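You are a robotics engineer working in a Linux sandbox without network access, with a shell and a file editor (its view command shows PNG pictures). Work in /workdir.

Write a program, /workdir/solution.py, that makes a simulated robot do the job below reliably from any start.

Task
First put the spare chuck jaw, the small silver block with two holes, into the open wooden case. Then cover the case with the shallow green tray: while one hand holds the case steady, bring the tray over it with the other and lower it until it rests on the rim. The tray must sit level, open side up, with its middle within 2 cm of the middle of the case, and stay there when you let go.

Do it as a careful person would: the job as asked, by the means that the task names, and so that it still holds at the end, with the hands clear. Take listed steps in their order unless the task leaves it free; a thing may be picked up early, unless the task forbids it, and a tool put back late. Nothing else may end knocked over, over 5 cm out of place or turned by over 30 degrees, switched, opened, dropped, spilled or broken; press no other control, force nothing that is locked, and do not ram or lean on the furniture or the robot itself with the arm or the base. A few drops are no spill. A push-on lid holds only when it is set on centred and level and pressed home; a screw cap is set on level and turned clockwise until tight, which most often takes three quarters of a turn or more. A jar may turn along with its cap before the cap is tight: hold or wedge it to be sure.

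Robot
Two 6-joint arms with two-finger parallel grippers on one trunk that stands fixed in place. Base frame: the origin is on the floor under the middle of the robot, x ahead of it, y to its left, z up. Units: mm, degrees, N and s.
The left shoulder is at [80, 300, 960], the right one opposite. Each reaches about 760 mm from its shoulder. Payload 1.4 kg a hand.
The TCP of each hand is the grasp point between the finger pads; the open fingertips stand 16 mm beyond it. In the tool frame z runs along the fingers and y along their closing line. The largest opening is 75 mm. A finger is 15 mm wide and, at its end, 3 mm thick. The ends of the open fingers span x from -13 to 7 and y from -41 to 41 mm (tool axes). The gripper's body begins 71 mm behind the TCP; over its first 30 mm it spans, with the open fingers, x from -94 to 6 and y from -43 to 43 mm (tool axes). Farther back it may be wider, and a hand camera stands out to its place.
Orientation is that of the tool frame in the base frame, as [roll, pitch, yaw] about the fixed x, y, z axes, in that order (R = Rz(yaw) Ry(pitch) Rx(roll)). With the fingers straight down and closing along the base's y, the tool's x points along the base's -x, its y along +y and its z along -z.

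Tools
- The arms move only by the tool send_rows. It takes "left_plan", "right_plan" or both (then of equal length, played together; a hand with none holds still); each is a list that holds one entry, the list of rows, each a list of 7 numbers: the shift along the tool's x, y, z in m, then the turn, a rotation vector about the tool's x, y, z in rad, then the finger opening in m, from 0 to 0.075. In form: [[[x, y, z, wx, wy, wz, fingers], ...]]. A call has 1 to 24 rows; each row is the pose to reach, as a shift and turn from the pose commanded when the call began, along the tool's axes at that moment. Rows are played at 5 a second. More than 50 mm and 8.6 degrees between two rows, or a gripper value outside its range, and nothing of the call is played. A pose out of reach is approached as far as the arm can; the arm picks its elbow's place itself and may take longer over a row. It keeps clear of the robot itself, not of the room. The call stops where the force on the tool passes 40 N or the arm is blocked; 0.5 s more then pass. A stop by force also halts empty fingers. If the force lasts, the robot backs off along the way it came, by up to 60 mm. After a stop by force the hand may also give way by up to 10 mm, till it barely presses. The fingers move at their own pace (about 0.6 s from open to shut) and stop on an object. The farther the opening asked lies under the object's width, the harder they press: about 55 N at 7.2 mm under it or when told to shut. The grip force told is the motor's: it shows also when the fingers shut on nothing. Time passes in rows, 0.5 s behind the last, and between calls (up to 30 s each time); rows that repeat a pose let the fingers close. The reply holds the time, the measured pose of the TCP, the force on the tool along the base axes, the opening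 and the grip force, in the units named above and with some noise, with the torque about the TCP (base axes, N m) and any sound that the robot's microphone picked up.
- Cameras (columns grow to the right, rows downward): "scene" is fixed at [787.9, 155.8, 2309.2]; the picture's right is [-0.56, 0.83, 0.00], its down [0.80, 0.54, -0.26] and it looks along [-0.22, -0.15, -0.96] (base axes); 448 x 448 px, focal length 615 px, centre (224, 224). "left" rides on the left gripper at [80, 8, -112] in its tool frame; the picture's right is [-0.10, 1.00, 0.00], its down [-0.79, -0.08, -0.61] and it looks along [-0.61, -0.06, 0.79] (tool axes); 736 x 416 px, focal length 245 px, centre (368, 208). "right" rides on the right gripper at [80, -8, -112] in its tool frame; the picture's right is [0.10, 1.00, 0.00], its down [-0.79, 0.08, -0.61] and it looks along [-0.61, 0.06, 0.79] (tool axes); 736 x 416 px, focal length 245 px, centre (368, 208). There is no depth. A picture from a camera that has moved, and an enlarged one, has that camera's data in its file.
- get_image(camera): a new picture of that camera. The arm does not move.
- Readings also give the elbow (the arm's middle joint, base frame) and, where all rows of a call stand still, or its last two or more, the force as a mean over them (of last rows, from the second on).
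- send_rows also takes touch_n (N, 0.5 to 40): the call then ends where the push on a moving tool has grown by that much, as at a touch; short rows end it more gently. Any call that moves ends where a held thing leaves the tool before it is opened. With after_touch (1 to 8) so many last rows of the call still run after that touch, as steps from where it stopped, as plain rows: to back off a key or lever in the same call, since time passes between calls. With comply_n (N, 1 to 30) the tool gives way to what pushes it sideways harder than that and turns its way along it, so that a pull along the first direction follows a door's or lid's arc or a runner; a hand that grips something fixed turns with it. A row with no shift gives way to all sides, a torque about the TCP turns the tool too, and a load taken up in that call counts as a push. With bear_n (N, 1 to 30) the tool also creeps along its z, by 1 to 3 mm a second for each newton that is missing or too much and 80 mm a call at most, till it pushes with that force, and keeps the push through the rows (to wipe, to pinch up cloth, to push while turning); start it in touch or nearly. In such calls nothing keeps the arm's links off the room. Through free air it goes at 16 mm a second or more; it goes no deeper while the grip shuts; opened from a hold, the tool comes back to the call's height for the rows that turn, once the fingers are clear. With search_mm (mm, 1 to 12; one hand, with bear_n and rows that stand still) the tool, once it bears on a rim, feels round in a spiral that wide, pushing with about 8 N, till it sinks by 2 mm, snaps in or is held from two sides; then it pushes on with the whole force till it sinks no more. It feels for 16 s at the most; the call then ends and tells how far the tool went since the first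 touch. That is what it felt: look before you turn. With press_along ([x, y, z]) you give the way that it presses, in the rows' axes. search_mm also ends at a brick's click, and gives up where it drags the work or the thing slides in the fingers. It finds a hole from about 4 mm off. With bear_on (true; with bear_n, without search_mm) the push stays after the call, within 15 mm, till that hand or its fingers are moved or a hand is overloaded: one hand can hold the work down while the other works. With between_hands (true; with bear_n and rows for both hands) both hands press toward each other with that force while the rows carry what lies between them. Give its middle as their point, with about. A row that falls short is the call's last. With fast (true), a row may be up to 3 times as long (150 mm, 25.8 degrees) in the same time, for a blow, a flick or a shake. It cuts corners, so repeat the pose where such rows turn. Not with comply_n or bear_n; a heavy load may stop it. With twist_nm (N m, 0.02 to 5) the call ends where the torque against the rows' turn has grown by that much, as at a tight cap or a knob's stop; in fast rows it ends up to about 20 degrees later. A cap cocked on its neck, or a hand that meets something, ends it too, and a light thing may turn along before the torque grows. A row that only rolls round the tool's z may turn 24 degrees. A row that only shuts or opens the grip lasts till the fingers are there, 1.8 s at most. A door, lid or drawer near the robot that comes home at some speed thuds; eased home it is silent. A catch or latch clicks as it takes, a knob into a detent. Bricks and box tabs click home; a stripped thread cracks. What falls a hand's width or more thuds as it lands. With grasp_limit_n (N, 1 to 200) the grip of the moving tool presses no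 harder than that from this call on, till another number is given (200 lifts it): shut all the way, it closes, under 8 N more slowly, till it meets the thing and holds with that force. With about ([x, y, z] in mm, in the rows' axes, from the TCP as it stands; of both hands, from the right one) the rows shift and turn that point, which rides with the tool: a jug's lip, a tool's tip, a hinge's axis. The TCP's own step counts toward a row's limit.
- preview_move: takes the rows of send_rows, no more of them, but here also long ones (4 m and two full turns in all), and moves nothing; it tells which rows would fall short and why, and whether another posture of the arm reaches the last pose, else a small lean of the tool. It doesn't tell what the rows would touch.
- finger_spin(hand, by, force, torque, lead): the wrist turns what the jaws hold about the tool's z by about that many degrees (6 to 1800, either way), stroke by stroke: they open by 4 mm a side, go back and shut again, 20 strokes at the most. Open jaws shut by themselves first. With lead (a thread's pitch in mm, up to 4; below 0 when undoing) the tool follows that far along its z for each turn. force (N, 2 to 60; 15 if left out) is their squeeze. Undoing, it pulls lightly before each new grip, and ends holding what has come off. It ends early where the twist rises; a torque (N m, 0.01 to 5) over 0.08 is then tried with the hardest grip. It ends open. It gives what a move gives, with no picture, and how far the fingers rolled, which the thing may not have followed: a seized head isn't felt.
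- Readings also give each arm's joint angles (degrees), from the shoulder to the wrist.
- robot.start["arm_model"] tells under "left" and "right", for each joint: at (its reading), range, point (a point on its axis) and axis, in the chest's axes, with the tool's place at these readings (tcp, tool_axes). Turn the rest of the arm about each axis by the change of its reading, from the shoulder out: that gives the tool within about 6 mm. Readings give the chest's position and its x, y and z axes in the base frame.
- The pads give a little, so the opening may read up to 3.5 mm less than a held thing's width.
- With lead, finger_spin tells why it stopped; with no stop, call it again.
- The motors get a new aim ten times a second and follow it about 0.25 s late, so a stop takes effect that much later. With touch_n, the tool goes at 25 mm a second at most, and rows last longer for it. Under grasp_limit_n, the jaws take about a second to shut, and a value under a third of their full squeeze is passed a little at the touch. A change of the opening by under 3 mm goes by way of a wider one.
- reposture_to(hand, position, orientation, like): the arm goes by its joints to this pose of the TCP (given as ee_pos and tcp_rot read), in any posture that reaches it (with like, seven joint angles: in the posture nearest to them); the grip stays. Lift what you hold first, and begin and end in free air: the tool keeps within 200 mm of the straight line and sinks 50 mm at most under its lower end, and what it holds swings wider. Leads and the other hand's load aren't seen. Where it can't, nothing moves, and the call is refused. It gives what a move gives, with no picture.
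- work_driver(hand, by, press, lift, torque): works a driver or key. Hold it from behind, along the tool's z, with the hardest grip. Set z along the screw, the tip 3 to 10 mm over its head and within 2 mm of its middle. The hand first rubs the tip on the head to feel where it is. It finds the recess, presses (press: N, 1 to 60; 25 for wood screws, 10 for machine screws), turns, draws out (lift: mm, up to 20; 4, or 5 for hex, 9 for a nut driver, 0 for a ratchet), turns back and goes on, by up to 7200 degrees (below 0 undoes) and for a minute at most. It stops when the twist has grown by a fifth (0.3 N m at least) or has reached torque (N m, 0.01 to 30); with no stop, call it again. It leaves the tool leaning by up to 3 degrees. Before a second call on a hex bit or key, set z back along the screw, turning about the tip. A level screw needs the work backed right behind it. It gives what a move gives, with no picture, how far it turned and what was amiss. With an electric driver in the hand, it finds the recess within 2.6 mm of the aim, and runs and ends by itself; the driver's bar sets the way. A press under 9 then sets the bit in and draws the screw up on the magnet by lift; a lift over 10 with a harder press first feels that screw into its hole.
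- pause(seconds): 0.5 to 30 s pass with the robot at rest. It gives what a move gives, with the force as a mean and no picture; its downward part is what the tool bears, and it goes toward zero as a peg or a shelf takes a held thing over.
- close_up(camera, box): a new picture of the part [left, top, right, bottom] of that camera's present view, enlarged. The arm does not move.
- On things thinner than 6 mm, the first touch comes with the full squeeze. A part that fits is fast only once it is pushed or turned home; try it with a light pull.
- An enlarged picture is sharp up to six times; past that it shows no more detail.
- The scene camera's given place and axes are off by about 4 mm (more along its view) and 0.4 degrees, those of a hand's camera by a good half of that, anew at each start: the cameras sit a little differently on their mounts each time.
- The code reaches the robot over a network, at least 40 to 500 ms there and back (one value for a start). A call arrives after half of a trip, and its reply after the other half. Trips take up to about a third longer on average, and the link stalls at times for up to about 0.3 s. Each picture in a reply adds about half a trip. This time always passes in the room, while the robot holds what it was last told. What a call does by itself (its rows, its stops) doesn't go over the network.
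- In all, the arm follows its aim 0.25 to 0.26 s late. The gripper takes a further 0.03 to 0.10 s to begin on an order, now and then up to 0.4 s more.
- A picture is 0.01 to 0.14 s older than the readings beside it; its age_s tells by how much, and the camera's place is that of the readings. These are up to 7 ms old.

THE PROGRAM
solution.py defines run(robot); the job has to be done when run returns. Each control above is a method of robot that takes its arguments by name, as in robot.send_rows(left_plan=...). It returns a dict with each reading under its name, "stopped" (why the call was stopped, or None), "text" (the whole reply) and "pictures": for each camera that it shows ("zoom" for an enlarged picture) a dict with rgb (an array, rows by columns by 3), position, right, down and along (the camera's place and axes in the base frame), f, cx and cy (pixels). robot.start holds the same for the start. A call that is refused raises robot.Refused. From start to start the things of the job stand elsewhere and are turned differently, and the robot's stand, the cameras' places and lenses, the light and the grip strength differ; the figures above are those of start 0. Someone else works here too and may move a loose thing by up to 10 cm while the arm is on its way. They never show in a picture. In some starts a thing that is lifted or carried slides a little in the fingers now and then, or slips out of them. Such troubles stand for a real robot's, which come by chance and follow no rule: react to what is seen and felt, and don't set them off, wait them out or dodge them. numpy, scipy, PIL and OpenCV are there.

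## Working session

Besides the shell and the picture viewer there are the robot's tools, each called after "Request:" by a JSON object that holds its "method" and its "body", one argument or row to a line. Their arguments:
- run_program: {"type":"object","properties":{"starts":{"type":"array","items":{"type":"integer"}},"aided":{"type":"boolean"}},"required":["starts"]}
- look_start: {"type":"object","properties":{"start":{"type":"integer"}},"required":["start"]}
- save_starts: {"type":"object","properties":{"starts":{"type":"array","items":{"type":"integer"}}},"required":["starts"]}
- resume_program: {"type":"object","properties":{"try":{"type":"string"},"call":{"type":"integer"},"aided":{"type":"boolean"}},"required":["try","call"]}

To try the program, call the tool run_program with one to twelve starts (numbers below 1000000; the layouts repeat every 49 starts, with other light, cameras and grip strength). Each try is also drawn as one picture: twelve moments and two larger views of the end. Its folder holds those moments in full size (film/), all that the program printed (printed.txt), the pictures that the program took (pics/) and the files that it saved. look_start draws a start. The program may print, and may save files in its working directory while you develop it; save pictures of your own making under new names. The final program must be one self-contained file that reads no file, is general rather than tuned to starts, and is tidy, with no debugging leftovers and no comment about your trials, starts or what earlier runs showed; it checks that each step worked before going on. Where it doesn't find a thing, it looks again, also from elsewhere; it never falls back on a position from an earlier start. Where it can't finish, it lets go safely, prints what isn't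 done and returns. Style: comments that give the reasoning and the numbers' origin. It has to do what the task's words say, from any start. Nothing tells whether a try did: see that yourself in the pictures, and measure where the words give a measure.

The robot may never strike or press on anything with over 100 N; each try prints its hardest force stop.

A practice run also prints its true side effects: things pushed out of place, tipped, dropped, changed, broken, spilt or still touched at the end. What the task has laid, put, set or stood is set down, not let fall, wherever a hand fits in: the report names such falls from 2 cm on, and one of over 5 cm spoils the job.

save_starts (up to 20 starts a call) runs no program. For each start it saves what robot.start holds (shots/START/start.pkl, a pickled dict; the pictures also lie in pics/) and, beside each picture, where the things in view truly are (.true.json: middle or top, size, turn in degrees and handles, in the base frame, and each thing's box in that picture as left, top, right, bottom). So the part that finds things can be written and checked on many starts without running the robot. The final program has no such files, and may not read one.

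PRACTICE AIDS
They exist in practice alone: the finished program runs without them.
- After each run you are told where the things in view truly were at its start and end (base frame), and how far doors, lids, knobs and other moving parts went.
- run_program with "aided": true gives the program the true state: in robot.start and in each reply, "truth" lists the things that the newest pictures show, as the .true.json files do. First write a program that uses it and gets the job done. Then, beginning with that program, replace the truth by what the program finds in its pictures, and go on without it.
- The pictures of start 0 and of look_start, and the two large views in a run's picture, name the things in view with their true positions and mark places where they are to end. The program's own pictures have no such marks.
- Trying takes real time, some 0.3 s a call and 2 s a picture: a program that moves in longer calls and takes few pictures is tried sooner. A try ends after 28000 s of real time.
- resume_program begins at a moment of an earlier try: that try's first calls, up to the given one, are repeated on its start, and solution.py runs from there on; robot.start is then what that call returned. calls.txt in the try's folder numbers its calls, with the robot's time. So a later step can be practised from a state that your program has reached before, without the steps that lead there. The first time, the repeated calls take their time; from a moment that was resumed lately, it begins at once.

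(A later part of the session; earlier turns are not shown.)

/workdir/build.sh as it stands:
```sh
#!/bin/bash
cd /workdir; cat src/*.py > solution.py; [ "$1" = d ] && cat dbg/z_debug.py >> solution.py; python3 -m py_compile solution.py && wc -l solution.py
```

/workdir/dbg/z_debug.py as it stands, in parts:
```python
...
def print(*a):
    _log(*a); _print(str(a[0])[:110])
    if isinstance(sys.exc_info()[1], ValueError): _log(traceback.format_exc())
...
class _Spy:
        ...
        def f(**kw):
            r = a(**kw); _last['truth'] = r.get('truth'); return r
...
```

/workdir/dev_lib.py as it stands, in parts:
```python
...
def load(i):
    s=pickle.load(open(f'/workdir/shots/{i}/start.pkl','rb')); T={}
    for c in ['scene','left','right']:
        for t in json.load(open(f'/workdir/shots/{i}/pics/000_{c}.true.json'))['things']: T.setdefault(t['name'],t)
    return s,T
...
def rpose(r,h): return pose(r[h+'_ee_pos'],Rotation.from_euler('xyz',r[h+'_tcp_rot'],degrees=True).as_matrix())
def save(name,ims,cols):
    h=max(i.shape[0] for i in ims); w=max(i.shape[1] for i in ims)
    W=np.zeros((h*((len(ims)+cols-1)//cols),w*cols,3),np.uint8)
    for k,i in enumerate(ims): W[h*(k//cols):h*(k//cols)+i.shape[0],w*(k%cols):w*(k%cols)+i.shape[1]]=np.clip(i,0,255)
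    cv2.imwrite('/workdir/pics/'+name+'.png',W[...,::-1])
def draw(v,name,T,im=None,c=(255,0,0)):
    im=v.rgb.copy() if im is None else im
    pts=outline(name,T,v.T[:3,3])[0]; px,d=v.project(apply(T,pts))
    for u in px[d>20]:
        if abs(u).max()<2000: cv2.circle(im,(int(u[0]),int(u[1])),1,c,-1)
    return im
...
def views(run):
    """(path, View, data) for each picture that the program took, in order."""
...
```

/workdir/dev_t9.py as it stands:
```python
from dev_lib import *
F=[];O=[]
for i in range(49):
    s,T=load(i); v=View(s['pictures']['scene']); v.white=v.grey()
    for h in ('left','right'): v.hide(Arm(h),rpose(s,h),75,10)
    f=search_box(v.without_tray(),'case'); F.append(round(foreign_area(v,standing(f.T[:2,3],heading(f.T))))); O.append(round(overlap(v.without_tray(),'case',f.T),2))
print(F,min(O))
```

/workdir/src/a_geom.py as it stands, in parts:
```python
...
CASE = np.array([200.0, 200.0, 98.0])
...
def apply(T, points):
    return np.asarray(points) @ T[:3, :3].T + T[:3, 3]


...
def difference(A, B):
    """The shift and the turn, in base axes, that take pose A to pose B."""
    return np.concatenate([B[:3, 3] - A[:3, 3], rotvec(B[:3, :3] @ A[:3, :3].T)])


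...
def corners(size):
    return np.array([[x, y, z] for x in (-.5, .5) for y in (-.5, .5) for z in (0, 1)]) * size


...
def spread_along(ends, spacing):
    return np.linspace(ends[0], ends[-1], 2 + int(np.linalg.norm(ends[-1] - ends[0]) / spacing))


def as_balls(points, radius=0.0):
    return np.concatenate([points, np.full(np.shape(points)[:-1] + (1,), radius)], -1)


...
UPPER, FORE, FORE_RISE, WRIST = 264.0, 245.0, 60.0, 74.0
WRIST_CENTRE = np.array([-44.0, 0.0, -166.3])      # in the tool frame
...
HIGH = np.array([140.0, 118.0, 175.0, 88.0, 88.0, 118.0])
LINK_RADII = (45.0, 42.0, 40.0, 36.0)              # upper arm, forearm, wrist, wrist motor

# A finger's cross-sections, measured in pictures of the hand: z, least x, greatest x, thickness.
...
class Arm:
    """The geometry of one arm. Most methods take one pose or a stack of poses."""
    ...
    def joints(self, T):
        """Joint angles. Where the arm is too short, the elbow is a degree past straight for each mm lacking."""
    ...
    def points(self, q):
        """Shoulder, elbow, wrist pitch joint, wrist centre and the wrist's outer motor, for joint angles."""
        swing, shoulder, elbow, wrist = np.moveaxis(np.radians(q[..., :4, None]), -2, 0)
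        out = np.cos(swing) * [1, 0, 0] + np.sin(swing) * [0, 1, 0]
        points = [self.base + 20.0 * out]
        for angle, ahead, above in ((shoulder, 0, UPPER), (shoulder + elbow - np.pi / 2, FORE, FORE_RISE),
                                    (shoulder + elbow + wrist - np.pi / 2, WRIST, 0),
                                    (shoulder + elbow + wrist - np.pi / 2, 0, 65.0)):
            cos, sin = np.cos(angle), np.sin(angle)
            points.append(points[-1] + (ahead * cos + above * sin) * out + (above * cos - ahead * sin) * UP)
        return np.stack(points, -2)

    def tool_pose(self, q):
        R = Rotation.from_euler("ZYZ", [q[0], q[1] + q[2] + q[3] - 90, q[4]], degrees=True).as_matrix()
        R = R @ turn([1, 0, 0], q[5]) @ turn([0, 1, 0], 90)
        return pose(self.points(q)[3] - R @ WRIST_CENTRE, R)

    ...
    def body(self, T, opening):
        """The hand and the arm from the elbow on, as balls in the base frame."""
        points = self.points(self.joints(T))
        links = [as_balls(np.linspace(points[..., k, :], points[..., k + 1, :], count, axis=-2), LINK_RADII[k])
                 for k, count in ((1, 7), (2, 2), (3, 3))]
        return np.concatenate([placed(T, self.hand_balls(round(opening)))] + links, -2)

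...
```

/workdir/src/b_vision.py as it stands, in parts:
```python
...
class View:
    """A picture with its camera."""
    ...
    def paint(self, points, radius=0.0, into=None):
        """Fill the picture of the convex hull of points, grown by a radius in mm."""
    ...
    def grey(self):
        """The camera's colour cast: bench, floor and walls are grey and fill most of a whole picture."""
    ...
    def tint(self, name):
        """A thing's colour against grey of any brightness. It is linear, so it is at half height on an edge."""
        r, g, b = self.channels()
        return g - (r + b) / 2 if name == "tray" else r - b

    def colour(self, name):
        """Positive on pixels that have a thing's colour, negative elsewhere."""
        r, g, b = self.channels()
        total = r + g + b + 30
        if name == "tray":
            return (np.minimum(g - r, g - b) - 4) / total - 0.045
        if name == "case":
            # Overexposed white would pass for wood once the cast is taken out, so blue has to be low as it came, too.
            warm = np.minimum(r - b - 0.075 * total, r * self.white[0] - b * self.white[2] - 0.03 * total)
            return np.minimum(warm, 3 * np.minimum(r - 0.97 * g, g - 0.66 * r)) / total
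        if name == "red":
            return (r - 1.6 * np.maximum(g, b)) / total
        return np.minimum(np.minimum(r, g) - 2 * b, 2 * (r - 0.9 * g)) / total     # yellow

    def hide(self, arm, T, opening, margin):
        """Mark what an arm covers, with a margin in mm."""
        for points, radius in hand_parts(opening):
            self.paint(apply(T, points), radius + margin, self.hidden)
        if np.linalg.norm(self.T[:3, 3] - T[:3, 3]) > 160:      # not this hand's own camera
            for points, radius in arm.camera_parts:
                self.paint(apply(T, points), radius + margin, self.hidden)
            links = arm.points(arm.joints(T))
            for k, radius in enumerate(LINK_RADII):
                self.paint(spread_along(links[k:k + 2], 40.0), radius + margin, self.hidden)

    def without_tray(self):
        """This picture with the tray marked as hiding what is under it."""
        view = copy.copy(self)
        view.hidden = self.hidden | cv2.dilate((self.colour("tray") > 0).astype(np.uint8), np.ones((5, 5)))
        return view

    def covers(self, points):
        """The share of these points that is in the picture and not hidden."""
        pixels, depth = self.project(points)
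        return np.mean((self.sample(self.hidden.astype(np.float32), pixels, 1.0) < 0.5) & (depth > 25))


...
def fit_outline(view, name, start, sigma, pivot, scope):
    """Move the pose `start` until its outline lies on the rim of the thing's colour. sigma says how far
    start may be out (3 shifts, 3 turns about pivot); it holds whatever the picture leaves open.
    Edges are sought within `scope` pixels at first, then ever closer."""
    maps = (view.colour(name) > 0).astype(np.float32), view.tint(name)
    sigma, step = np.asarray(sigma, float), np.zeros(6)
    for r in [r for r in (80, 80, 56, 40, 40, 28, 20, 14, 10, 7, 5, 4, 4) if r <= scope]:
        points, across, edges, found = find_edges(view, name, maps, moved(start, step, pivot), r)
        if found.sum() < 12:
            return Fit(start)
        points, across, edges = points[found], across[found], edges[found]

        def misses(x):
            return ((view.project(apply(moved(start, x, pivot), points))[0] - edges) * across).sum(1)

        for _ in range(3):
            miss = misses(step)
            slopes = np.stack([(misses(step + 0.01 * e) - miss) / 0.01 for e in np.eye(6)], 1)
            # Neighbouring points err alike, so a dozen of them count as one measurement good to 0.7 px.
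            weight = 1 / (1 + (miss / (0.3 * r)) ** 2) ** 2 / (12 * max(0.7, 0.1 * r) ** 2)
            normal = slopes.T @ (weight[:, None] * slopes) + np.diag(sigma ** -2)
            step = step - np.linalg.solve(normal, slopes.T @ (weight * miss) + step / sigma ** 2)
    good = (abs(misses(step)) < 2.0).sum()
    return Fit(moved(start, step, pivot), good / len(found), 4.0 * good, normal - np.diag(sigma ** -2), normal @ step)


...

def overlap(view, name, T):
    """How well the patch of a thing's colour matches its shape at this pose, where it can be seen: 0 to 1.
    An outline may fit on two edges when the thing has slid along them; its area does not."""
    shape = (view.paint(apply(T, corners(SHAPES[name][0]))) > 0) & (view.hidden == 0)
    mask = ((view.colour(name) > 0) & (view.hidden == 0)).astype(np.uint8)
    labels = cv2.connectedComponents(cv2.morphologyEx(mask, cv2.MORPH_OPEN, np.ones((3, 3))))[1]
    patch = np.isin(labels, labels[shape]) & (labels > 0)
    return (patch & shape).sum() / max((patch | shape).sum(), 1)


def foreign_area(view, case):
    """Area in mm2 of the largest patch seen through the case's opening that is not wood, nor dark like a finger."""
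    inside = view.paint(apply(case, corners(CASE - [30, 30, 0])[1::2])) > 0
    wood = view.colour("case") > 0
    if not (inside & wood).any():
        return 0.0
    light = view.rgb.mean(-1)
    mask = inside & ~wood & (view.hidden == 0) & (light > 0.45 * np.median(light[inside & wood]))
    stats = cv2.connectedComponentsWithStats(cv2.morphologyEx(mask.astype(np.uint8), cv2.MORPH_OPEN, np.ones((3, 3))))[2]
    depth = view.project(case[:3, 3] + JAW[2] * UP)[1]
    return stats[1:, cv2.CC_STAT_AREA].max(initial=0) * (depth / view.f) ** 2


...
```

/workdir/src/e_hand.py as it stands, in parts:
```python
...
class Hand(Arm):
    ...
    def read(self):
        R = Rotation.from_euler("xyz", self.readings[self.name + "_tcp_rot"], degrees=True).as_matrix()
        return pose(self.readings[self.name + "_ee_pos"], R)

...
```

View /workdir/pics/a.png

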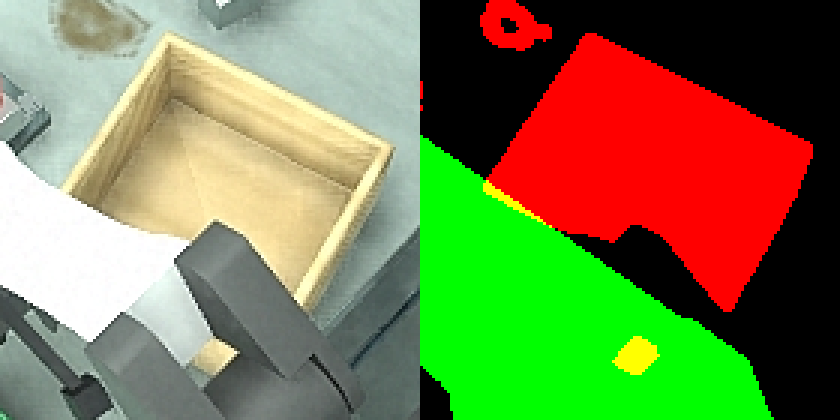

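```bash
cd /workdir && python3 - <<'EOF'
p='src/a_geom.py'; s=open(p).read()
s=s.replace('''LINK_RADII = (45.0, 42.0, 40.0, 36.0)              # upper arm, forearm, wrist, wrist motor
''','''# Upper arm, forearm, wrist bracket, wrist and its outer motor: between which of Arm.points, and how thick.
LINKS = ((0, 1, 45.0), (1, 2, 42.0), (2, 2, 62.0), (2, 3, 40.0), (3, 4, 36.0))
''')
s=s.replace('''        links = [as_balls(np.linspace(points[..., k, :], points[..., k + 1, :], count, axis=-2), LINK_RADII[k])
                 for k, count in ((1, 7), (2, 2), (3, 3))]
''','''        links = [as_balls(np.linspace(points[..., a, :], points[..., b, :], 9 if a == 1 else 3, axis=-2), radius)
                 for a, b, radius in LINKS[1:]]
''')
open(p,'w').write(s)
p='src/b_vision.py'; s=open(p).read()
s=s.replace('''            for k, radius in enumerate(LINK_RADII):
                self.paint(spread_along(links[k:k + 2], 40.0), radius + margin, self.hidden)''','''            for a, b, radius in LINKS:
                self.paint(spread_along(links[[a, b]], 40.0), radius + margin, self.hidden)''')
open(p,'w').write(s)
EOF
python3 dev_t9.py; ./build.sh d
```

```text
[0, 0, 0, 0, 0, 0, 0, 0, 0, 3268, 0, 0, 0, 0, 0, 0, 0, 0, 0, 0, 0, 0, 0, 0, 0, 0, 0, 0, 0, 0, 0, 0, 0, 0, 0, 0, 0, 0, 0, 0, 0, 0, 0, 0, 0, 0, 0, 0, 0] 0.85
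1806 solution.py
```

Request:
{"method": "run_program", "body": {
  "starts": [23,31],
  "aided": true
}}

```text
start 23: the program ran to its end; ended at 197 s after 140 calls; force stops 0; side effects: none; picture: runs/014_start23/film.png
truly, at the start (base frame, mm): soft chuck jaw middle [610.0, -56.0, 820.0], turned -112.0 degrees; small wooden case middle [401.0, 82.0, 849.0], turned -78.0 degrees; finished parts tray middle [407.0, 494.0, 822.0], turned -90.0 degrees; deburrer switch middle [598.0, -190.0, 842.0], turned to -40.0 degrees (shut -40.0, open 40.0); gauge slide middle [638.0, 105.0, 845.0], slid to 0.0 (shut 0.0, open 56.0); deburring cone middle [690.0, -190.0, 918.0], turned to 0.0 degrees (shut 0.0, open 360.0); parts scale tare button middle [614.0, 555.0, 819.0], slid to -0.0 (shut 0.0, open 2.0); chip brush middle [795.0, 380.0, 808.0], turned -92.0 degrees; sponge middle [780.0, 153.0, 816.0]; parts scale middle [700.0, 610.0, 809.0], turned -90.0 degrees
truly, at the end (base frame, mm): soft chuck jaw middle [409.0, 69.0, 830.0], turned -92.0 degrees; small wooden case middle [401.0, 83.0, 849.0], turned -78.0 degrees; finished parts tray middle [405.0, 75.0, 920.0], turned 136.0 degrees; deburrer switch middle [598.0, -190.0, 842.0], turned to -40.0 degrees (shut -40.0, open 40.0); deburring cone middle [690.0, -190.0, 918.0], turned to 0.0 degrees (shut 0.0, open 360.0); door key middle [346.0, -709.0, 1073.0], slid to -0.0 (shut 0.0, open 3.0); chuck key middle [369.0, -709.0, 1073.0], slid to -0.0 (shut 0.0, open 3.0); drives on key middle [408.0, -711.0, 1065.0], slid to -0.0 (shut 0.0, open 3.0); parts scale tare button middle [614.0, 555.0, 819.0], slid to -0.0 (shut 0.0, open 2.0)
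truly, parts that move: deburrer switch turns from -40 (shut) to 40 (open) degrees: -40 at the start, -40 to -40 on the way, -40 at the end; gauge slide slides from 0 (shut) to 56 (open) mm: 0 at the start, 0 to 0 on the way, 0 at the end; deburring cone turns from 0 (shut) to 360 (open) degrees: 0 at the start, 0 to 0 on the way, 0 at the end; parts scale tare button slides from 0 (shut) to 2 (open) mm: -0 at the start, -0 to -0 on the way, -0 at the end; coolant key slides from 0 (shut) to 3 (open) mm: -0 at the start, -0 to -0 on the way, -0 at the end; lamp key slides from 0 (shut) to 3 (open) mm: -0 at the start, -0 to -0 on the way, -0 at the end; chip conveyor key slides from 0 (shut) to 3 (open) mm: -0 at the start, -0 to -0 on the way, -0 at the end; home key slides from 0 (shut) to 3 (open) mm: -0 at the start, -0 to -0 on the way, -0 at the end
Setback: the tray has been moved.
Done: the jaw is in the case and the tray rests on the rim, 7 mm from the middle.

start 31: the program ran to its end; ended at 195 s after 147 calls; force stops 0; side effects: none; picture: runs/014_start31/film.png
truly, at the start (base frame, mm): soft chuck jaw middle [460.0, -272.0, 820.0], turned 8.0 degrees; small wooden case middle [562.0, -95.0, 849.0], turned -68.0 degrees; finished parts tray middle [582.0, 254.0, 822.0], turned -90.0 degrees; deburrer switch middle [698.0, -190.0, 842.0], turned to -40.0 degrees (shut -40.0, open 40.0); gauge slide middle [738.0, 105.0, 845.0], slid to 0.0 (shut 0.0, open 56.0); deburring cone middle [790.0, -190.0, 918.0], turned to 0.0 degrees (shut 0.0, open 360.0); parts scale tare button middle [714.0, 555.0, 819.0], slid to -0.0 (shut 0.0, open 2.0)
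truly, at the end (base frame, mm): small wooden case middle [562.0, -96.0, 849.0], turned -68.0 degrees; finished parts tray middle [557.0, -91.0, 920.0], turned -14.0 degrees; home key middle [355.0, -709.0, 1073.0], slid to -0.0 (shut 0.0, open 3.0); chip conveyor key middle [378.0, -709.0, 1073.0], slid to -0.0 (shut 0.0, open 3.0); lamp key middle [401.0, -709.0, 1073.0], slid to -0.0 (shut 0.0, open 3.0); panel key on its tie wire middle [360.0, -718.0, 1119.0], turned to 0.0 degrees (shut 0.0, open 6.0); coolant key middle [423.0, -709.0, 1073.0], slid to -0.0 (shut 0.0, open 3.0); door key middle [446.0, -709.0, 1073.0], slid to -0.0 (shut 0.0, open 3.0); chuck key middle [469.0, -709.0, 1073.0], slid to -0.0 (shut 0.0, open 3.0); drives on key middle [508.0, -711.0, 1065.0], slid to -0.0 (shut 0.0, open 3.0); way oil key middle [524.0, -730.0, 1176.0], slid to -0.0 (shut 0.0, open 3.0)
truly, parts that move: deburrer switch turns from -40 (shut) to 40 (open) degrees: -40 at the start, -40 to -40 on the way, -40 at the end; gauge slide slides from 0 (shut) to 56 (open) mm: 0 at the start, 0 to 0 on the way, 0 at the end; deburring cone turns from 0 (shut) to 360 (open) degrees: 0 at the start, 0 to 0 on the way, 0 at the end; parts scale tare button slides from 0 (shut) to 2 (open) mm: -0 at the start, -0 to -0 on the way, -0 at the end; feed dial turns from -60 (shut) to 60 (open) degrees: 60 at the start, 60 to 60 on the way, 60 at the end; home key slides from 0 (shut) to 3 (open) mm: -0 at the start, -0 to -0 on the way, -0 at the end; chip conveyor key slides from 0 (shut) to 3 (open) mm: -0 at the start, -0 to -0 on the way, -0 at the end; lamp key slides from 0 (shut) to 3 (open) mm: -0 at the start, -0 to -0 on the way, -0 at the end
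Done: the jaw is in the case and the tray rests on the rim, 8 mm from the middle.
```

```bash
cd /workdir && grep -v '^    t' runs/014_start23/log.txt | grep -v 'prepare v[0-9]* *\(left\|right\)\? *$' | cut -c1-170; python3 - <<'EOF'
from dev_lib import *
s,T=load(9); a=Arm('right'); P=rpose(s,'right'); print(s['right_joint angles'],a.joints(P),s['right_elbow'],a.points(a.joints(P)))
a=Arm('left'); P=rpose(s,'left'); print(s['left_joint angles'],a.joints(P),s['left_elbow'])
EOF
```

```text
  cross left slack 22
  cross right slack 22
  fit_from_afar search_box case share 1.00 seen 928 diff [1.8 1.  1.6]
  overlap accept case 0.95
  fit_from_afar search_box tray share 1.00 seen 928 diff [-2.7  5.2 -0.1]
  fit_from_afar find_tray tray share 1.00 seen 928 diff [-0.   0.2  0. ]
  search_jaw [78. 32. 40.] True 0.79 [608. -60. 800.] 70; 0.24 [633. 222. 800.] 90; 0.17 [655.  69. 800.] 175 cpu 1.4
  search_jaw [78. 32. 40.] True 0.88 [609. -58. 800.] 70
  survey case [402.  78. 800.] 12 | tray [409. 487. 800.] 90 | jaw [609. -58. 800.] 70 in False cpu 2.2
  plan_jaw 0.76 right lean 28 skew [-18.  -0.] x 0 op 66.0 spot None
  cross right slack 15
  fit_from_afar check case share 1.00 seen 900 diff [ 0.1 -0.   0. ]
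  overlap check case 0.95
  fit_outline case share 0.84 seen 584 diff [ 7.8 22.7 10.   2.2 -4.6  2.9] tilt 5.1
  overlap sight case 0.95
  learn right [  2.  -16.   -7.5  -1.9   4.1  -3.1]
  plan_jaw 0.76 right lean 28 skew [-18.  -0.] x 0 op 66.0 spot None
  cross right slack 24
  fit_from_afar check case share 1.00 seen 928 diff [ 0.  -0.1  0. ]
  overlap check case 0.95
  fit_from_afar check case share 1.00 seen 928 diff [ 0. -0.  0.]
  overlap check case 0.96
  fit_jaw 0.73 diff [ 4.  -3.7 -1.5 -4. ]
  learn right [ -3.4 -15.7 -10.8  -0.2   3.6  -3.2]
  plan_jaw_place 1.09 [406.  63. 810.] 87
  cross right slack 16
  prepare v09  truth [403.0, 66.0, 963.0] yaw -91.0 tilt 2 | est [404.  65. 961.] yaw 87 tilt 1.4
  fit_from_afar check case share 1.00 seen 768 diff [ 0.2 -0.3  0.1]
  overlap check case 0.95
  prepare v10 right truth [403.0, 66.0, 963.0] yaw -91.0 tilt 2 | est [404.  65. 961.] yaw 87 tilt 1.4
  fit_outline case share 1.00 seen 396 diff [ 1.6  7.6  3.9 -0.1 -0.7 -0. ] tilt 0.7
  overlap sight case 0.95
  learn right [  3.2 -20.1 -11.9  -2.1   3.8  -3.2]
  set_down -4.7
  cross right slack 24
  fit_from_afar search_box case share 1.00 seen 928 diff [2.4 0.3 1.6]
  overlap accept case 0.90
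  fit_from_afar search_box tray share 1.00 seen 928 diff [-2.6  5.2 -0.1]
  fit_from_afar find_tray tray share 1.00 seen 928 diff [-0.   0.2  0. ]
  foreign_area 2426
  survey case [402.  78. 800.] 12 | tray [409. 487. 800.] 90 in True
  plan_cover 1.24 lean 10 at [ 0.  82.5] goal [402.  78. 898.] -25 hold True
  cross left slack 26
  fit_from_afar check case share 1.00 seen 668 diff [ 0.3 -0.1  0.1]
  overlap check case 0.89
  fit_outline case share 0.66 seen 436 diff [-11.4  34.8 -21.7   6.4   3.6  -1.5] tilt 7.3
  overlap sight case 0.87
  learn left [ -0.9 -15.7  16.2  -5.3  -2.8   1.6]
  cross left slack 27
  fit_from_afar check tray share 1.00 seen 684 diff [-0.  -0.3 -0. ]
  overlap check tray 0.90
  fit_outline tray share 0.96 seen 580 diff [12.3 -5.5  1.  -2.1 -0.9  1. ] tilt 2.3
  overlap sight tray 0.95
  learn left [ 3.6 -6.  12.5  1.4 -4.9  1. ]
  plan_cover 1.24 lean 10 at [ 0.  82.5] goal [402.  78. 898.] -25 hold True
  cross right slack 46
  fit_from_afar check case share 1.00 seen 888 diff [ 0.  -0.1  0.1]
  overlap check case 0.90
  fit_outline case share 0.98 seen 760 diff [-0.2  1.7  9.2  1.6 -1.5 -0.9] tilt 2.3
  overlap sight case 0.96
  learn right [  8.6 -15.9 -15.5  -2.1   3.4  -1.6]
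  cross left slack 22
  fit_from_afar check case share 1.00 seen 836 diff [0.2 0.2 0.2]
  overlap check case 0.90
  fit_from_afar check tray share 0.38 seen 256 diff [-5.8  0.  -0.3]
  overlap check tray 0.56
Setback: the tray has been moved.
  cross left slack 21
  cross right slack 24
  fit_from_afar search_box case share 1.00 seen 928 diff [2.4 0.2 1.7]
  overlap accept case 0.90
  fit_from_afar search_box tray share 1.00 seen 928 diff [-0.3  4.6 -0.2]
  fit_from_afar find_tray tray share 1.00 seen 928 diff [ 0.1 -0.  -0. ]
  survey case [403.  79. 800.] 12 | tray [403. 419. 800.] 90 in True
  plan_cover 1.23 lean 20 at [ 0.  82.5] goal [403.  79. 898.] -45 hold True
  cross left slack 20
  fit_from_afar check case share 1.00 seen 504 diff [0.7 0.1 0. ]
  overlap check case 0.90
  fit_outline case share 0.76 seen 460 diff [-3.  -2.8  0.6 -0.2 -0.5  0.3] tilt 0.6
  overlap sight case 0.80
  learn left [  2.2 -13.5  13.9  -3.4  -3.3   1.4]
  cross left slack 40
  fit_from_afar check tray share 1.00 seen 700 diff [-0.1 -0.2  0. ]
  overlap check tray 0.93
  fit_outline tray share 0.98 seen 636 diff [ 1.7  2.9 -2.4 -0.6  0.8  0.1] tilt 1.0
  overlap sight tray 0.92
  learn left [  2.4 -12.5  14.3  -0.3  -5.5   0.8]
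  plan_cover 1.23 lean 20 at [ 0.  82.5] goal [403.  79. 898.] -45 hold True
  cross right slack 40
  fit_from_afar check case share 1.00 seen 904 diff [ 0.  0. -0.]
  overlap check case 0.90
  fit_outline case share 0.76 seen 512 diff [-4.3  1.5  1.1  0.2 -0.4  0.8] tilt 0.4
  overlap sight case 0.96
  learn right [  2.6 -14.4  -9.3  -1.7   5.4  -2.7]
  cross left slack 24
  fit_from_afar check case share 1.00 seen 828 diff [0.1 0.4 0.4]
  overlap check case 0.90
  fit_from_afar check tray share 1.00 seen 700 diff [-0.  0.  0.]
  overlap check tray 0.92
  fit_outline tray share 0.91 seen 468 diff [ 5.6  2.   0.4 -1.3  1.5 -1.2] tilt 1.9
  overlap sight tray 0.94
  learn left [ 1.9 -7.5  7.6  2.2 -6.3  2. ]
  prepare v32 left truth [387.0, 419.0, 853.0] yaw -91.0 tilt 4 | est [391. 413. 854.] yaw 89 tilt 3.3
  fit_outline tray share 1.00 seen 220 diff [ 0.8 -2.2  0.  -0.7  0.1 -1.3] tilt 3.6
  cross left slack 26
  prepare v33 left truth [420.0, 113.0, 942.0] yaw 137.0 tilt 5 | est [428. 104. 952.] yaw -44 tilt 3.5
  fit_outline tray share 1.00 seen 164 diff [-0.2  1.4 -1.2  0.4 -0.5 -0.8] tilt 4.1
  prepare v34  truth [420.0, 113.0, 942.0] yaw 137.0 tilt 5 | est [427. 105. 951.] yaw -44 tilt 4.1
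  fit_from_afar tray_error tray share 1.00 seen 356 diff [-5.8  9.6  1.4]
  set_down 6.2
  prepare v35 left truth [406.0, 76.0, 920.0] yaw 137.0 tilt 0 | est [414.  67. 928.] yaw -45 tilt 1.0
  fit_outline tray share 0.97 seen 148 diff [0.2 0.6 1.5 0.6 1.9 0.3] tilt 1.8
  prepare v36  truth [406.0, 76.0, 920.0] yaw 137.0 tilt 0 | est [415.  68. 929.] yaw -45 tilt 1.8
  fit_from_afar tray_error tray share 1.00 seen 360 diff [-7.9 10.7  1. ]
  cross left slack 20
  cross right slack 24
  fit_from_afar find_case case share 0.99 seen 340 diff [-0.1  0.6  0.5]
  overlap accept case 0.89
  fit_from_afar search_box tray share 1.00 seen 880 diff [ 1.   2.  -3.6]
  fit_from_afar find_tray tray share 1.00 seen 880 diff [ 0.3 -0.3 -0.1]
  survey case [402.  79. 800.] 12 | tray [406.  74. 898.] 136 in True
Done: the jaw is in the case and the tray rests on the rim, 7 mm from the middle.
[0.4, 26.8, 0.0, 93.3, 59.7, 89.7, -0.2] [ 0.4 26.7 93.4 59.7  0.3 -0.2] [199.0, -298.9, 1196.1] [[  80.  -299.9  960. ]
 [ 198.7 -299.1 1195.8]
 [ 440.8 -297.5 1124.7]
 [ 441.  -297.5 1050.8]
 [ 506.  -297.1 1051. ]]
[0.1, 26.7, 0.0, 93.2, 60.1, 89.8, -0.3] [-0.1 26.7 93.3 60.  -0.2  0.2] [199.0, 300.1, 1195.7]
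```

```bash
cd /workdir && cat > dev_a.py <<'EOF'
from dev_lib import *
s,T=load(9); v=View(s['pictures']['scene']); v.white=v.grey()
for h in ('left','right'): v.hide(Arm(h),rpose(s,h),75,10)
im=v.rgb.copy(); e=cv2.morphologyEx(v.hidden,cv2.MORPH_GRADIENT,np.ones((2,2)))>0; im[e]=(255,0,0)
ims=[cv2.resize(im,None,fx=1.6,fy=1.6)]
V=views('runs/014_start23'); L=[x for x in V if x[2]['own']=='left']
p,v,d=L[0]; f=fit_outline(v,'case',d['at']['case'],[15]*3+[5]*3,d['hands']['left'][0][:3,3],56)
im=draw(v,'case',d['at']['case'],c=(0,0,255)); im=draw(v,'case',f.T,im); im[cv2.morphologyEx(v.hidden,cv2.MORPH_GRADIENT,np.ones((2,2)))>0]=(255,255,0)
ims.append(im); print(p)
save('a',ims,2)
EOF
python3 dev_a.py
```

```text
runs/014_start23/pics/065_left.png
```

View /workdir/pics/a.png

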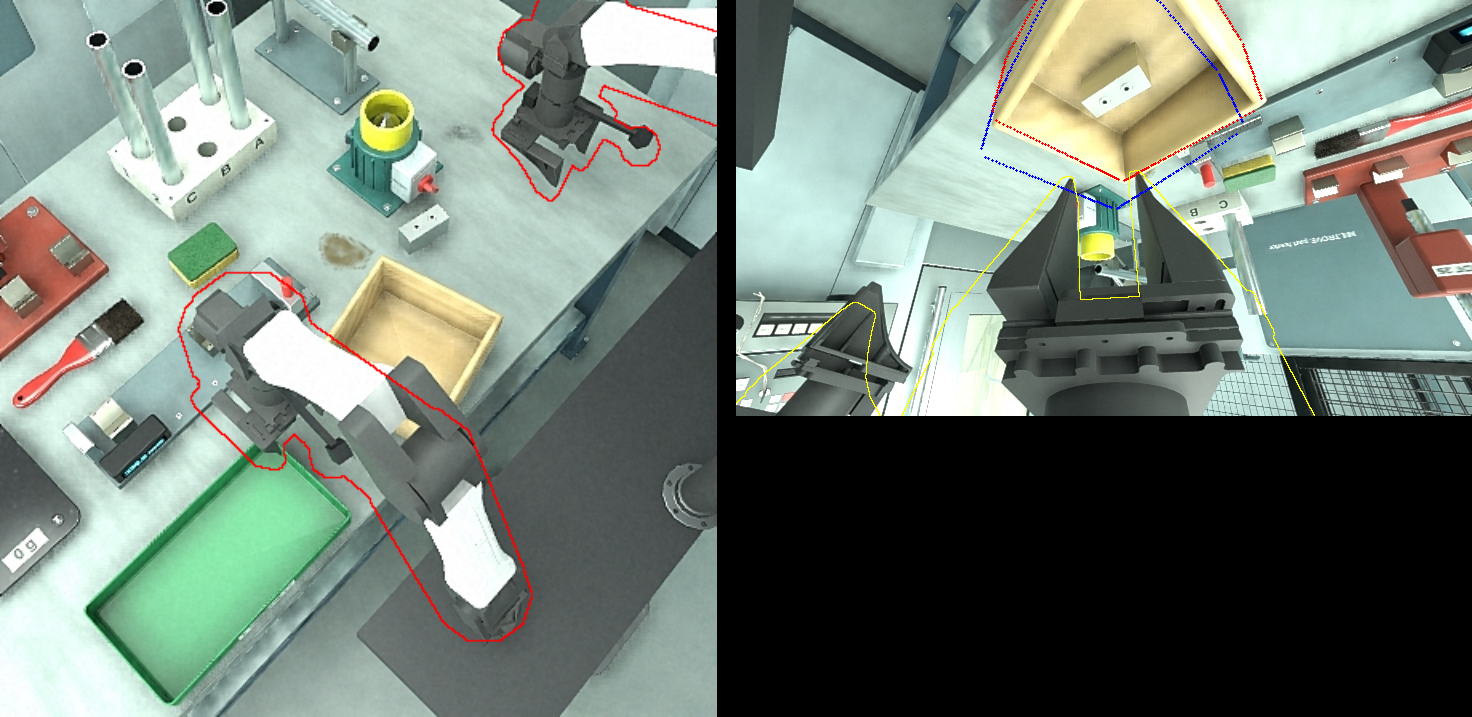

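```bash
cd /workdir && python3 - <<'EOF'
p='src/a_geom.py'; s=open(p).read()
s=s.replace('''# Upper arm, forearm, wrist bracket, wrist and its outer motor: between which of Arm.points, and how thick.
LINKS = ((0, 1, 45.0), (1, 2, 42.0), (2, 2, 62.0), (2, 3, 40.0), (3, 4, 36.0))
''','''LINK_RADII = (45.0, 50.0, 45.0, 40.0, 36.0)        # upper arm, elbow, forearm, wrist, wrist motor
''')
s=s.replace('''        links = [as_balls(np.linspace(points[..., a, :], points[..., b, :], 9 if a == 1 else 3, axis=-2), radius)
                 for a, b, radius in LINKS[1:]]
''','''        links = [as_balls(np.linspace(points[..., k, :], points[..., k + 1, :], count, axis=-2), LINK_RADII[k])
                 for k, count in ((1, 3), (2, 9), (3, 3), (4, 3))]
''')
s=s.replace('''        """Shoulder, elbow, wrist pitch joint, wrist centre and the wrist's outer motor, for joint angles."""''','''        """Shoulder, elbow, forearm's bend, wrist pitch joint, wrist centre and outer motor, for joint angles."""''')
s=s.replace('''        for angle, ahead, above in ((shoulder, 0, UPPER), (shoulder + elbow - np.pi / 2, FORE, FORE_RISE),
                                    (shoulder + elbow + wrist - np.pi / 2, WRIST, 0),
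                                    (shoulder + elbow + wrist - np.pi / 2, 0, 65.0)):''','''        fore = shoulder + elbow - np.pi / 2
        for angle, ahead, above in ((shoulder, 0, UPPER), (fore, 0, FORE_RISE), (fore, FORE, 0),
                                    (fore + wrist, WRIST, 0), (fore + wrist, 0, 65.0)):''')
s=s.replace("self.points(q)[3] - R @ WRIST_CENTRE","self.points(q)[4] - R @ WRIST_CENTRE")
open(p,'w').write(s)
p='src/b_vision.py'; s=open(p).read()
s=s.replace('''            for a, b, radius in LINKS:
                self.paint(spread_along(links[[a, b]], 40.0), radius + margin, self.hidden)''','''            for k, radius in enumerate(LINK_RADII):
                self.paint(spread_along(links[k:k + 2], 40.0), radius + margin, self.hidden)''')
open(p,'w').write(s)
EOF
python3 dev_t9.py; cat > dev_a.py <<'EOF'
from dev_lib import *
a=Arm('left'); q=np.array([10,30,80,40,20,-50.]); print(a.joints(a.tool_pose(q)))
V=views('runs/014_start23'); L=[x for x in V if x[2]['own']=='left']
p,v,d=L[0]; f=fit_outline(v,'case',d['at']['case'],[15]*3+[5]*3,d['hands']['left'][0][:3,3],56)
im=draw(v,'case',f.T)
cut=lambda im: cv2.resize(im[0:200,230:560].astype(np.float32),None,fx=2.2,fy=2.2,interpolation=cv2.INTER_NEAREST)
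save('a',[cut(im),cut(np.dstack([(v.colour('case')>0)*255]*3))],2)
print(v.rgb[50,490:525:3].astype(int).tolist(), v.white*100)
EOF
python3 dev_a.py
```

```text
[0, 0, 0, 0, 0, 0, 0, 0, 0, 0, 0, 0, 0, 0, 0, 0, 0, 0, 0, 0, 0, 0, 0, 0, 0, 0, 0, 0, 0, 0, 0, 0, 0, 0, 0, 0, 0, 0, 0, 0, 0, 0, 0, 0, 0, 0, 0, 0, 0] 0.91
[ 10.  30.  80.  40.  20. -50.]
[[255, 255, 238], [255, 255, 230], [255, 255, 215], [255, 255, 213], [255, 255, 217], [255, 255, 217], [248, 255, 230], [221, 249, 234], [226, 254, 240], [227, 252, 239], [230, 255, 245], [232, 253, 246]] [ 93.2 106.9 100. ]
```

View /workdir/pics/a.png

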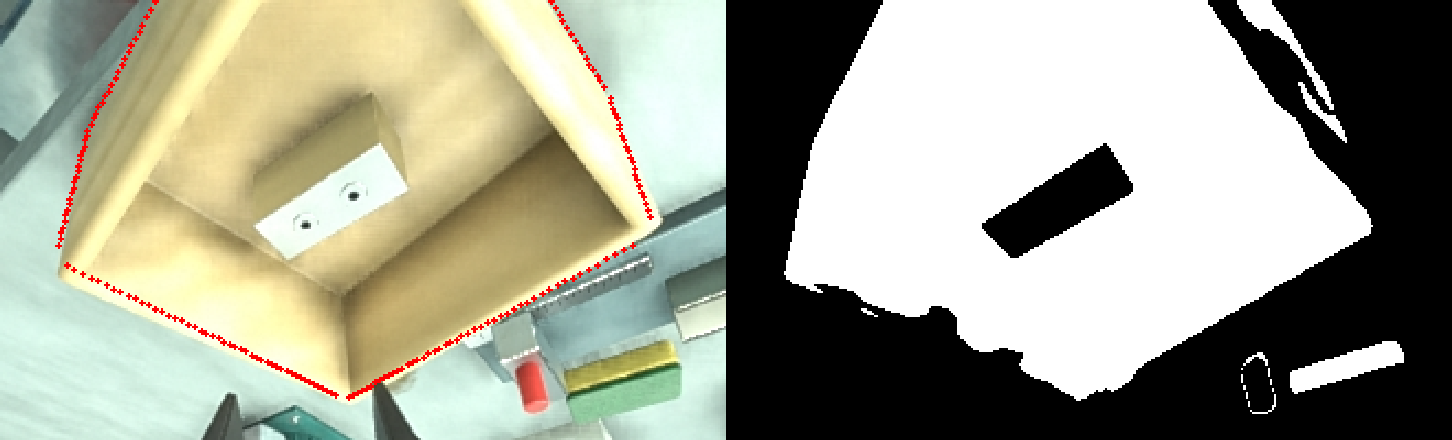

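```bash
cd /workdir && export OMP_NUM_THREADS=1 OPENBLAS_NUM_THREADS=1; cat > dev_share.py <<'EOF'
from dev_lib import *
import sys
S=[];O=[];bad=[]
for run in sorted(glob.glob('runs/01[0-9]_*')):
    for p,v,d in views(run):
        if d['own'] and 'case' in d['at']:
            C=d['at']['case']
            if v.covers(apply(C,corners(CASE)))<0.5 or any(h[2] is not None and h[2][0][0]>300 for h in d['hands'].values()): continue
            f=fit_outline(v,'case',C,[15]*3+[5]*3,d['hands'][d['own']][0][:3,3],56); o=overlap(v,'case',f.T)
            S.append(f.share);O.append(o)
            if f.share<0.8 or o<0.85: bad.append(f"{p[5:]} {f.share:.2f} {o:.2f} {f.seen:.0f}")
print(len(S),np.percentile(S,[0,5,10,25,50])*100,np.percentile(O,[0,5,10,25,50])*100); print('\n'.join(bad))
EOF
python3 dev_share.py; python3 - <<'EOF'
p='src/b_vision.py'; s=open(p).read()
old=s[s.index("            # Overexposed white would pass"):s.index("            return np.minimum(warm, 3")]
s=s.replace(old,'''            # Overexposed wood loses half its warmth. Overexposed white gains some once the cast is taken out,
            # so blue has to be low as it came, too.
            red, blue = r * self.white[0], b * self.white[2]
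            warm = np.minimum(r - b - np.where(red > 248, 0.035, 0.075) * total, red - blue - 0.025 * total)
''')
open(p,'w').write(s)
EOF
python3 dev_share.py
```

```text
135 [21.6 72.1 79.  88.8 95.1] [46.7 87.1 88.6 91.6 94.5]
011_start10/pics/013_right.png 0.35 0.47 204
011_start10/pics/037_right.png 0.59 0.96 240
011_start12/pics/067_right.png 0.79 0.95 592
011_start13/pics/011_right.png 0.69 0.94 468
011_start9/pics/013_right.png 0.22 0.69 64
012_start23/pics/086_left.png 0.73 0.85 424
012_start28/pics/011_left.png 0.78 0.87 496
012_start28/pics/075_left.png 0.74 0.92 584
012_start29/pics/014_left.png 0.69 0.95 232
012_start30/pics/011_right.png 0.71 0.94 488
012_start30/pics/080_left.png 0.75 0.90 472
012_start34/pics/011_right.png 0.79 0.92 604
012_start58/pics/013_right.png 0.79 0.92 432
014_start23/pics/065_left.png 0.66 0.87 436
014_start23/pics/099_left.png 0.76 0.80 456
135 [21.6 78.4 81.5 91.1 95.2] [47.  88.  89.1 92.  94.5]
011_start10/pics/013_right.png 0.34 0.47 200
011_start10/pics/037_right.png 0.70 0.95 276
011_start13/pics/011_right.png 0.72 0.95 488
011_start9/pics/013_right.png 0.22 0.69 64
012_start23/pics/086_left.png 0.77 0.89 448
012_start28/pics/011_left.png 0.79 0.90 508
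012_start28/pics/075_left.png 0.79 0.93 620
012_start30/pics/080_left.png 0.75 0.91 508
012_start58/pics/013_right.png 0.79 0.92 432
014_start23/pics/065_left.png 0.62 0.88 424
```

```bash
cd /workdir && export OMP_NUM_THREADS=1 OPENBLAS_NUM_THREADS=1; grep -n "Overexposed" -A5 src/b_vision.py; cat > dev_a.py <<'EOF'
from dev_lib import *
V=views('runs/014_start23'); L=[x for x in V if x[2]['own']=='left']
p,v,d=L[0]; f=fit_outline(v,'case',d['at']['case'],[15]*3+[5]*3,d['hands']['left'][0][:3,3],56)
im=draw(v,'case',f.T)
cut=lambda im: cv2.resize(im[0:200,230:560].astype(np.float32),None,fx=2.2,fy=2.2,interpolation=cv2.INTER_NEAREST)
save('a',[cut(im),cut(np.dstack([(v.colour('case')>0)*255]*3))],2)
print(v.rgb[130:160:3,310].astype(int).tolist()); print(v.rgb[30,470:510:3].astype(int).tolist())
print(f.share, difference(d['at']['case'],f.T))
EOF
python3 dev_a.py
```

```text
71:            # Overexposed wood loses half its warmth. Overexposed white gains some once the cast is taken out,
72-            # so blue has to be low as it came, too.
73-            red, blue = r * self.white[0], b * self.white[2]
74-            warm = np.minimum(r - b - np.where(red > 248, 0.035, 0.075) * total, red - blue - 0.025 * total)
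75-            return np.minimum(warm, 3 * np.minimum(r - 0.97 * g, g - 0.66 * r)) / total
76-        if name == "red":
[[255, 255, 203], [255, 255, 199], [254, 254, 196], [255, 255, 203], [255, 255, 213], [255, 254, 232], [255, 255, 225], [214, 237, 216], [202, 230, 216], [200, 229, 214]]
[[253, 253, 228], [255, 255, 246], [254, 253, 253], [255, 255, 252], [254, 253, 238], [253, 253, 226], [255, 255, 225], [255, 255, 220], [255, 255, 210], [230, 237, 200], [174, 194, 177], [180, 204, 188], [186, 211, 196], [196, 222, 206]]
0.6198830409356725 [ -8.8  25.3 -22.5   5.7   5.6  -1.8]
```

View /workdir/pics/a.png

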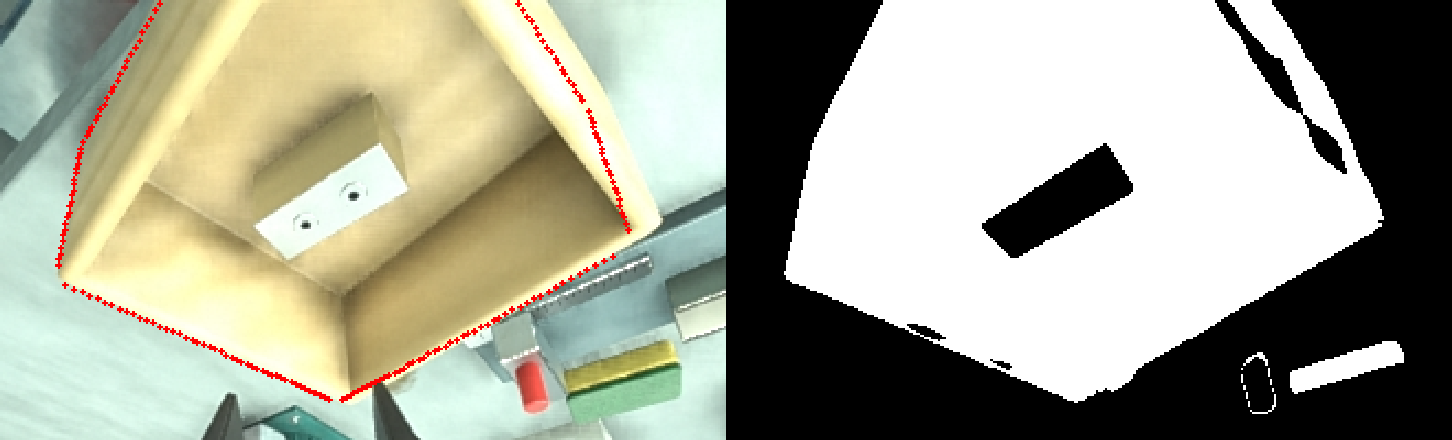

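```bash
cd /workdir && export OMP_NUM_THREADS=1 OPENBLAS_NUM_THREADS=1; python3 - <<'EOF'
p='src/b_vision.py'; s=open(p).read()
s=s.replace('''    def hide(self, arm, T, opening, margin):''','''    def mask(self, name):
        """1 on the pixels of a thing's colour and on white highlights between them."""
        mask = (self.colour(name) > 0).astype(np.uint8)
        return mask | cv2.morphologyEx(mask, cv2.MORPH_CLOSE, np.ones((15, 15))) & (self.rgb.min(-1) > 225)

    def hide(self, arm, T, opening, margin):''')
s=s.replace("maps = (view.colour(name) > 0).astype(np.float32), view.tint(name)","maps = view.mask(name).astype(np.float32), view.tint(name)")
s=s.replace('''    mask = ((view.colour(name) > 0) & (view.hidden == 0)).astype(np.uint8)
    labels = cv2.connectedComponents(cv2.morphologyEx(mask, cv2.MORPH_OPEN, np.ones((3, 3))))[1]''','''    labels = cv2.connectedComponents(despeckled(view.mask(name) & (view.hidden == 0)))[1]''')
s=s.replace('''    mask = ((view.colour(name) > 0) & (view.hidden == 0)).astype(np.uint8)
    mask = cv2.morphologyEx(mask, cv2.MORPH_OPEN, np.ones((3, 3)))
''','''    mask = despeckled(view.mask(name) & (view.hidden == 0))
''')
s=s.replace("cv2.connectedComponentsWithStats(cv2.morphologyEx(mask.astype(np.uint8), cv2.MORPH_OPEN, np.ones((3, 3))))[2]","cv2.connectedComponentsWithStats(despeckled(mask))[2]")
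s=s.replace('''def overlap(view, name, T):''','''def despeckled(mask):
    return cv2.morphologyEx(mask.astype(np.uint8), cv2.MORPH_OPEN, np.ones((3, 3)))


def overlap(view, name, T):''')
s=s.replace('''cv2.dilate((self.colour("tray") > 0).astype(np.uint8), np.ones((5, 5)))''','''cv2.dilate(self.mask("tray"), np.ones((5, 5)))''')
open(p,'w').write(s)
EOF
python3 dev_share.py; python3 dev_t9.py; cat > dev_a.py <<'EOF'
from dev_lib import *
# foreign area in the first sighting of each run (case empty) and in all scene views
E=[]
for run in sorted(glob.glob('runs/01[0-9]_*')):
    for p,v,d in views(run):
        if d['own'] and 'case' in d['at']:
            C=d['at']['case']; f=fit_outline(v,'case',C,[15]*3+[5]*3,d['hands'][d['own']][0][:3,3],56)
            E.append(round(foreign_area(v,f.T))); break
print(E)
EOF
python3 dev_a.py; ./build.sh d
```

```text
135 [21.6 79.  84.8 91.4 95.5] [47.  88.3 90.2 92.4 94.9]
011_start10/pics/013_right.png 0.34 0.47 200
011_start10/pics/037_right.png 0.77 0.95 308
011_start9/pics/013_right.png 0.22 0.69 64
012_start30/pics/050_right.png 0.77 0.94 312
012_start30/pics/075_right.png 0.79 0.90 408
012_start30/pics/080_left.png 0.76 0.91 516
012_start34/pics/011_right.png 0.69 0.94 524
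012_start58/pics/013_right.png 0.79 0.92 428
[0, 0, 0, 0, 0, 0, 0, 0, 0, 0, 0, 0, 0, 0, 0, 0, 0, 0, 0, 0, 0, 0, 0, 0, 0, 0, 0, 0, 0, 0, 0, 0, 0, 0, 0, 0, 0, 0, 0, 0, 0, 0, 0, 0, 0, 0, 0, 0, 0] 0.92
[0, 0, 0, 0, 0, 0, 0, 0, 182, 0, 0, 0, 0, 0, 0, 0, 0, 0, 0, 0]
1814 solution.py
```

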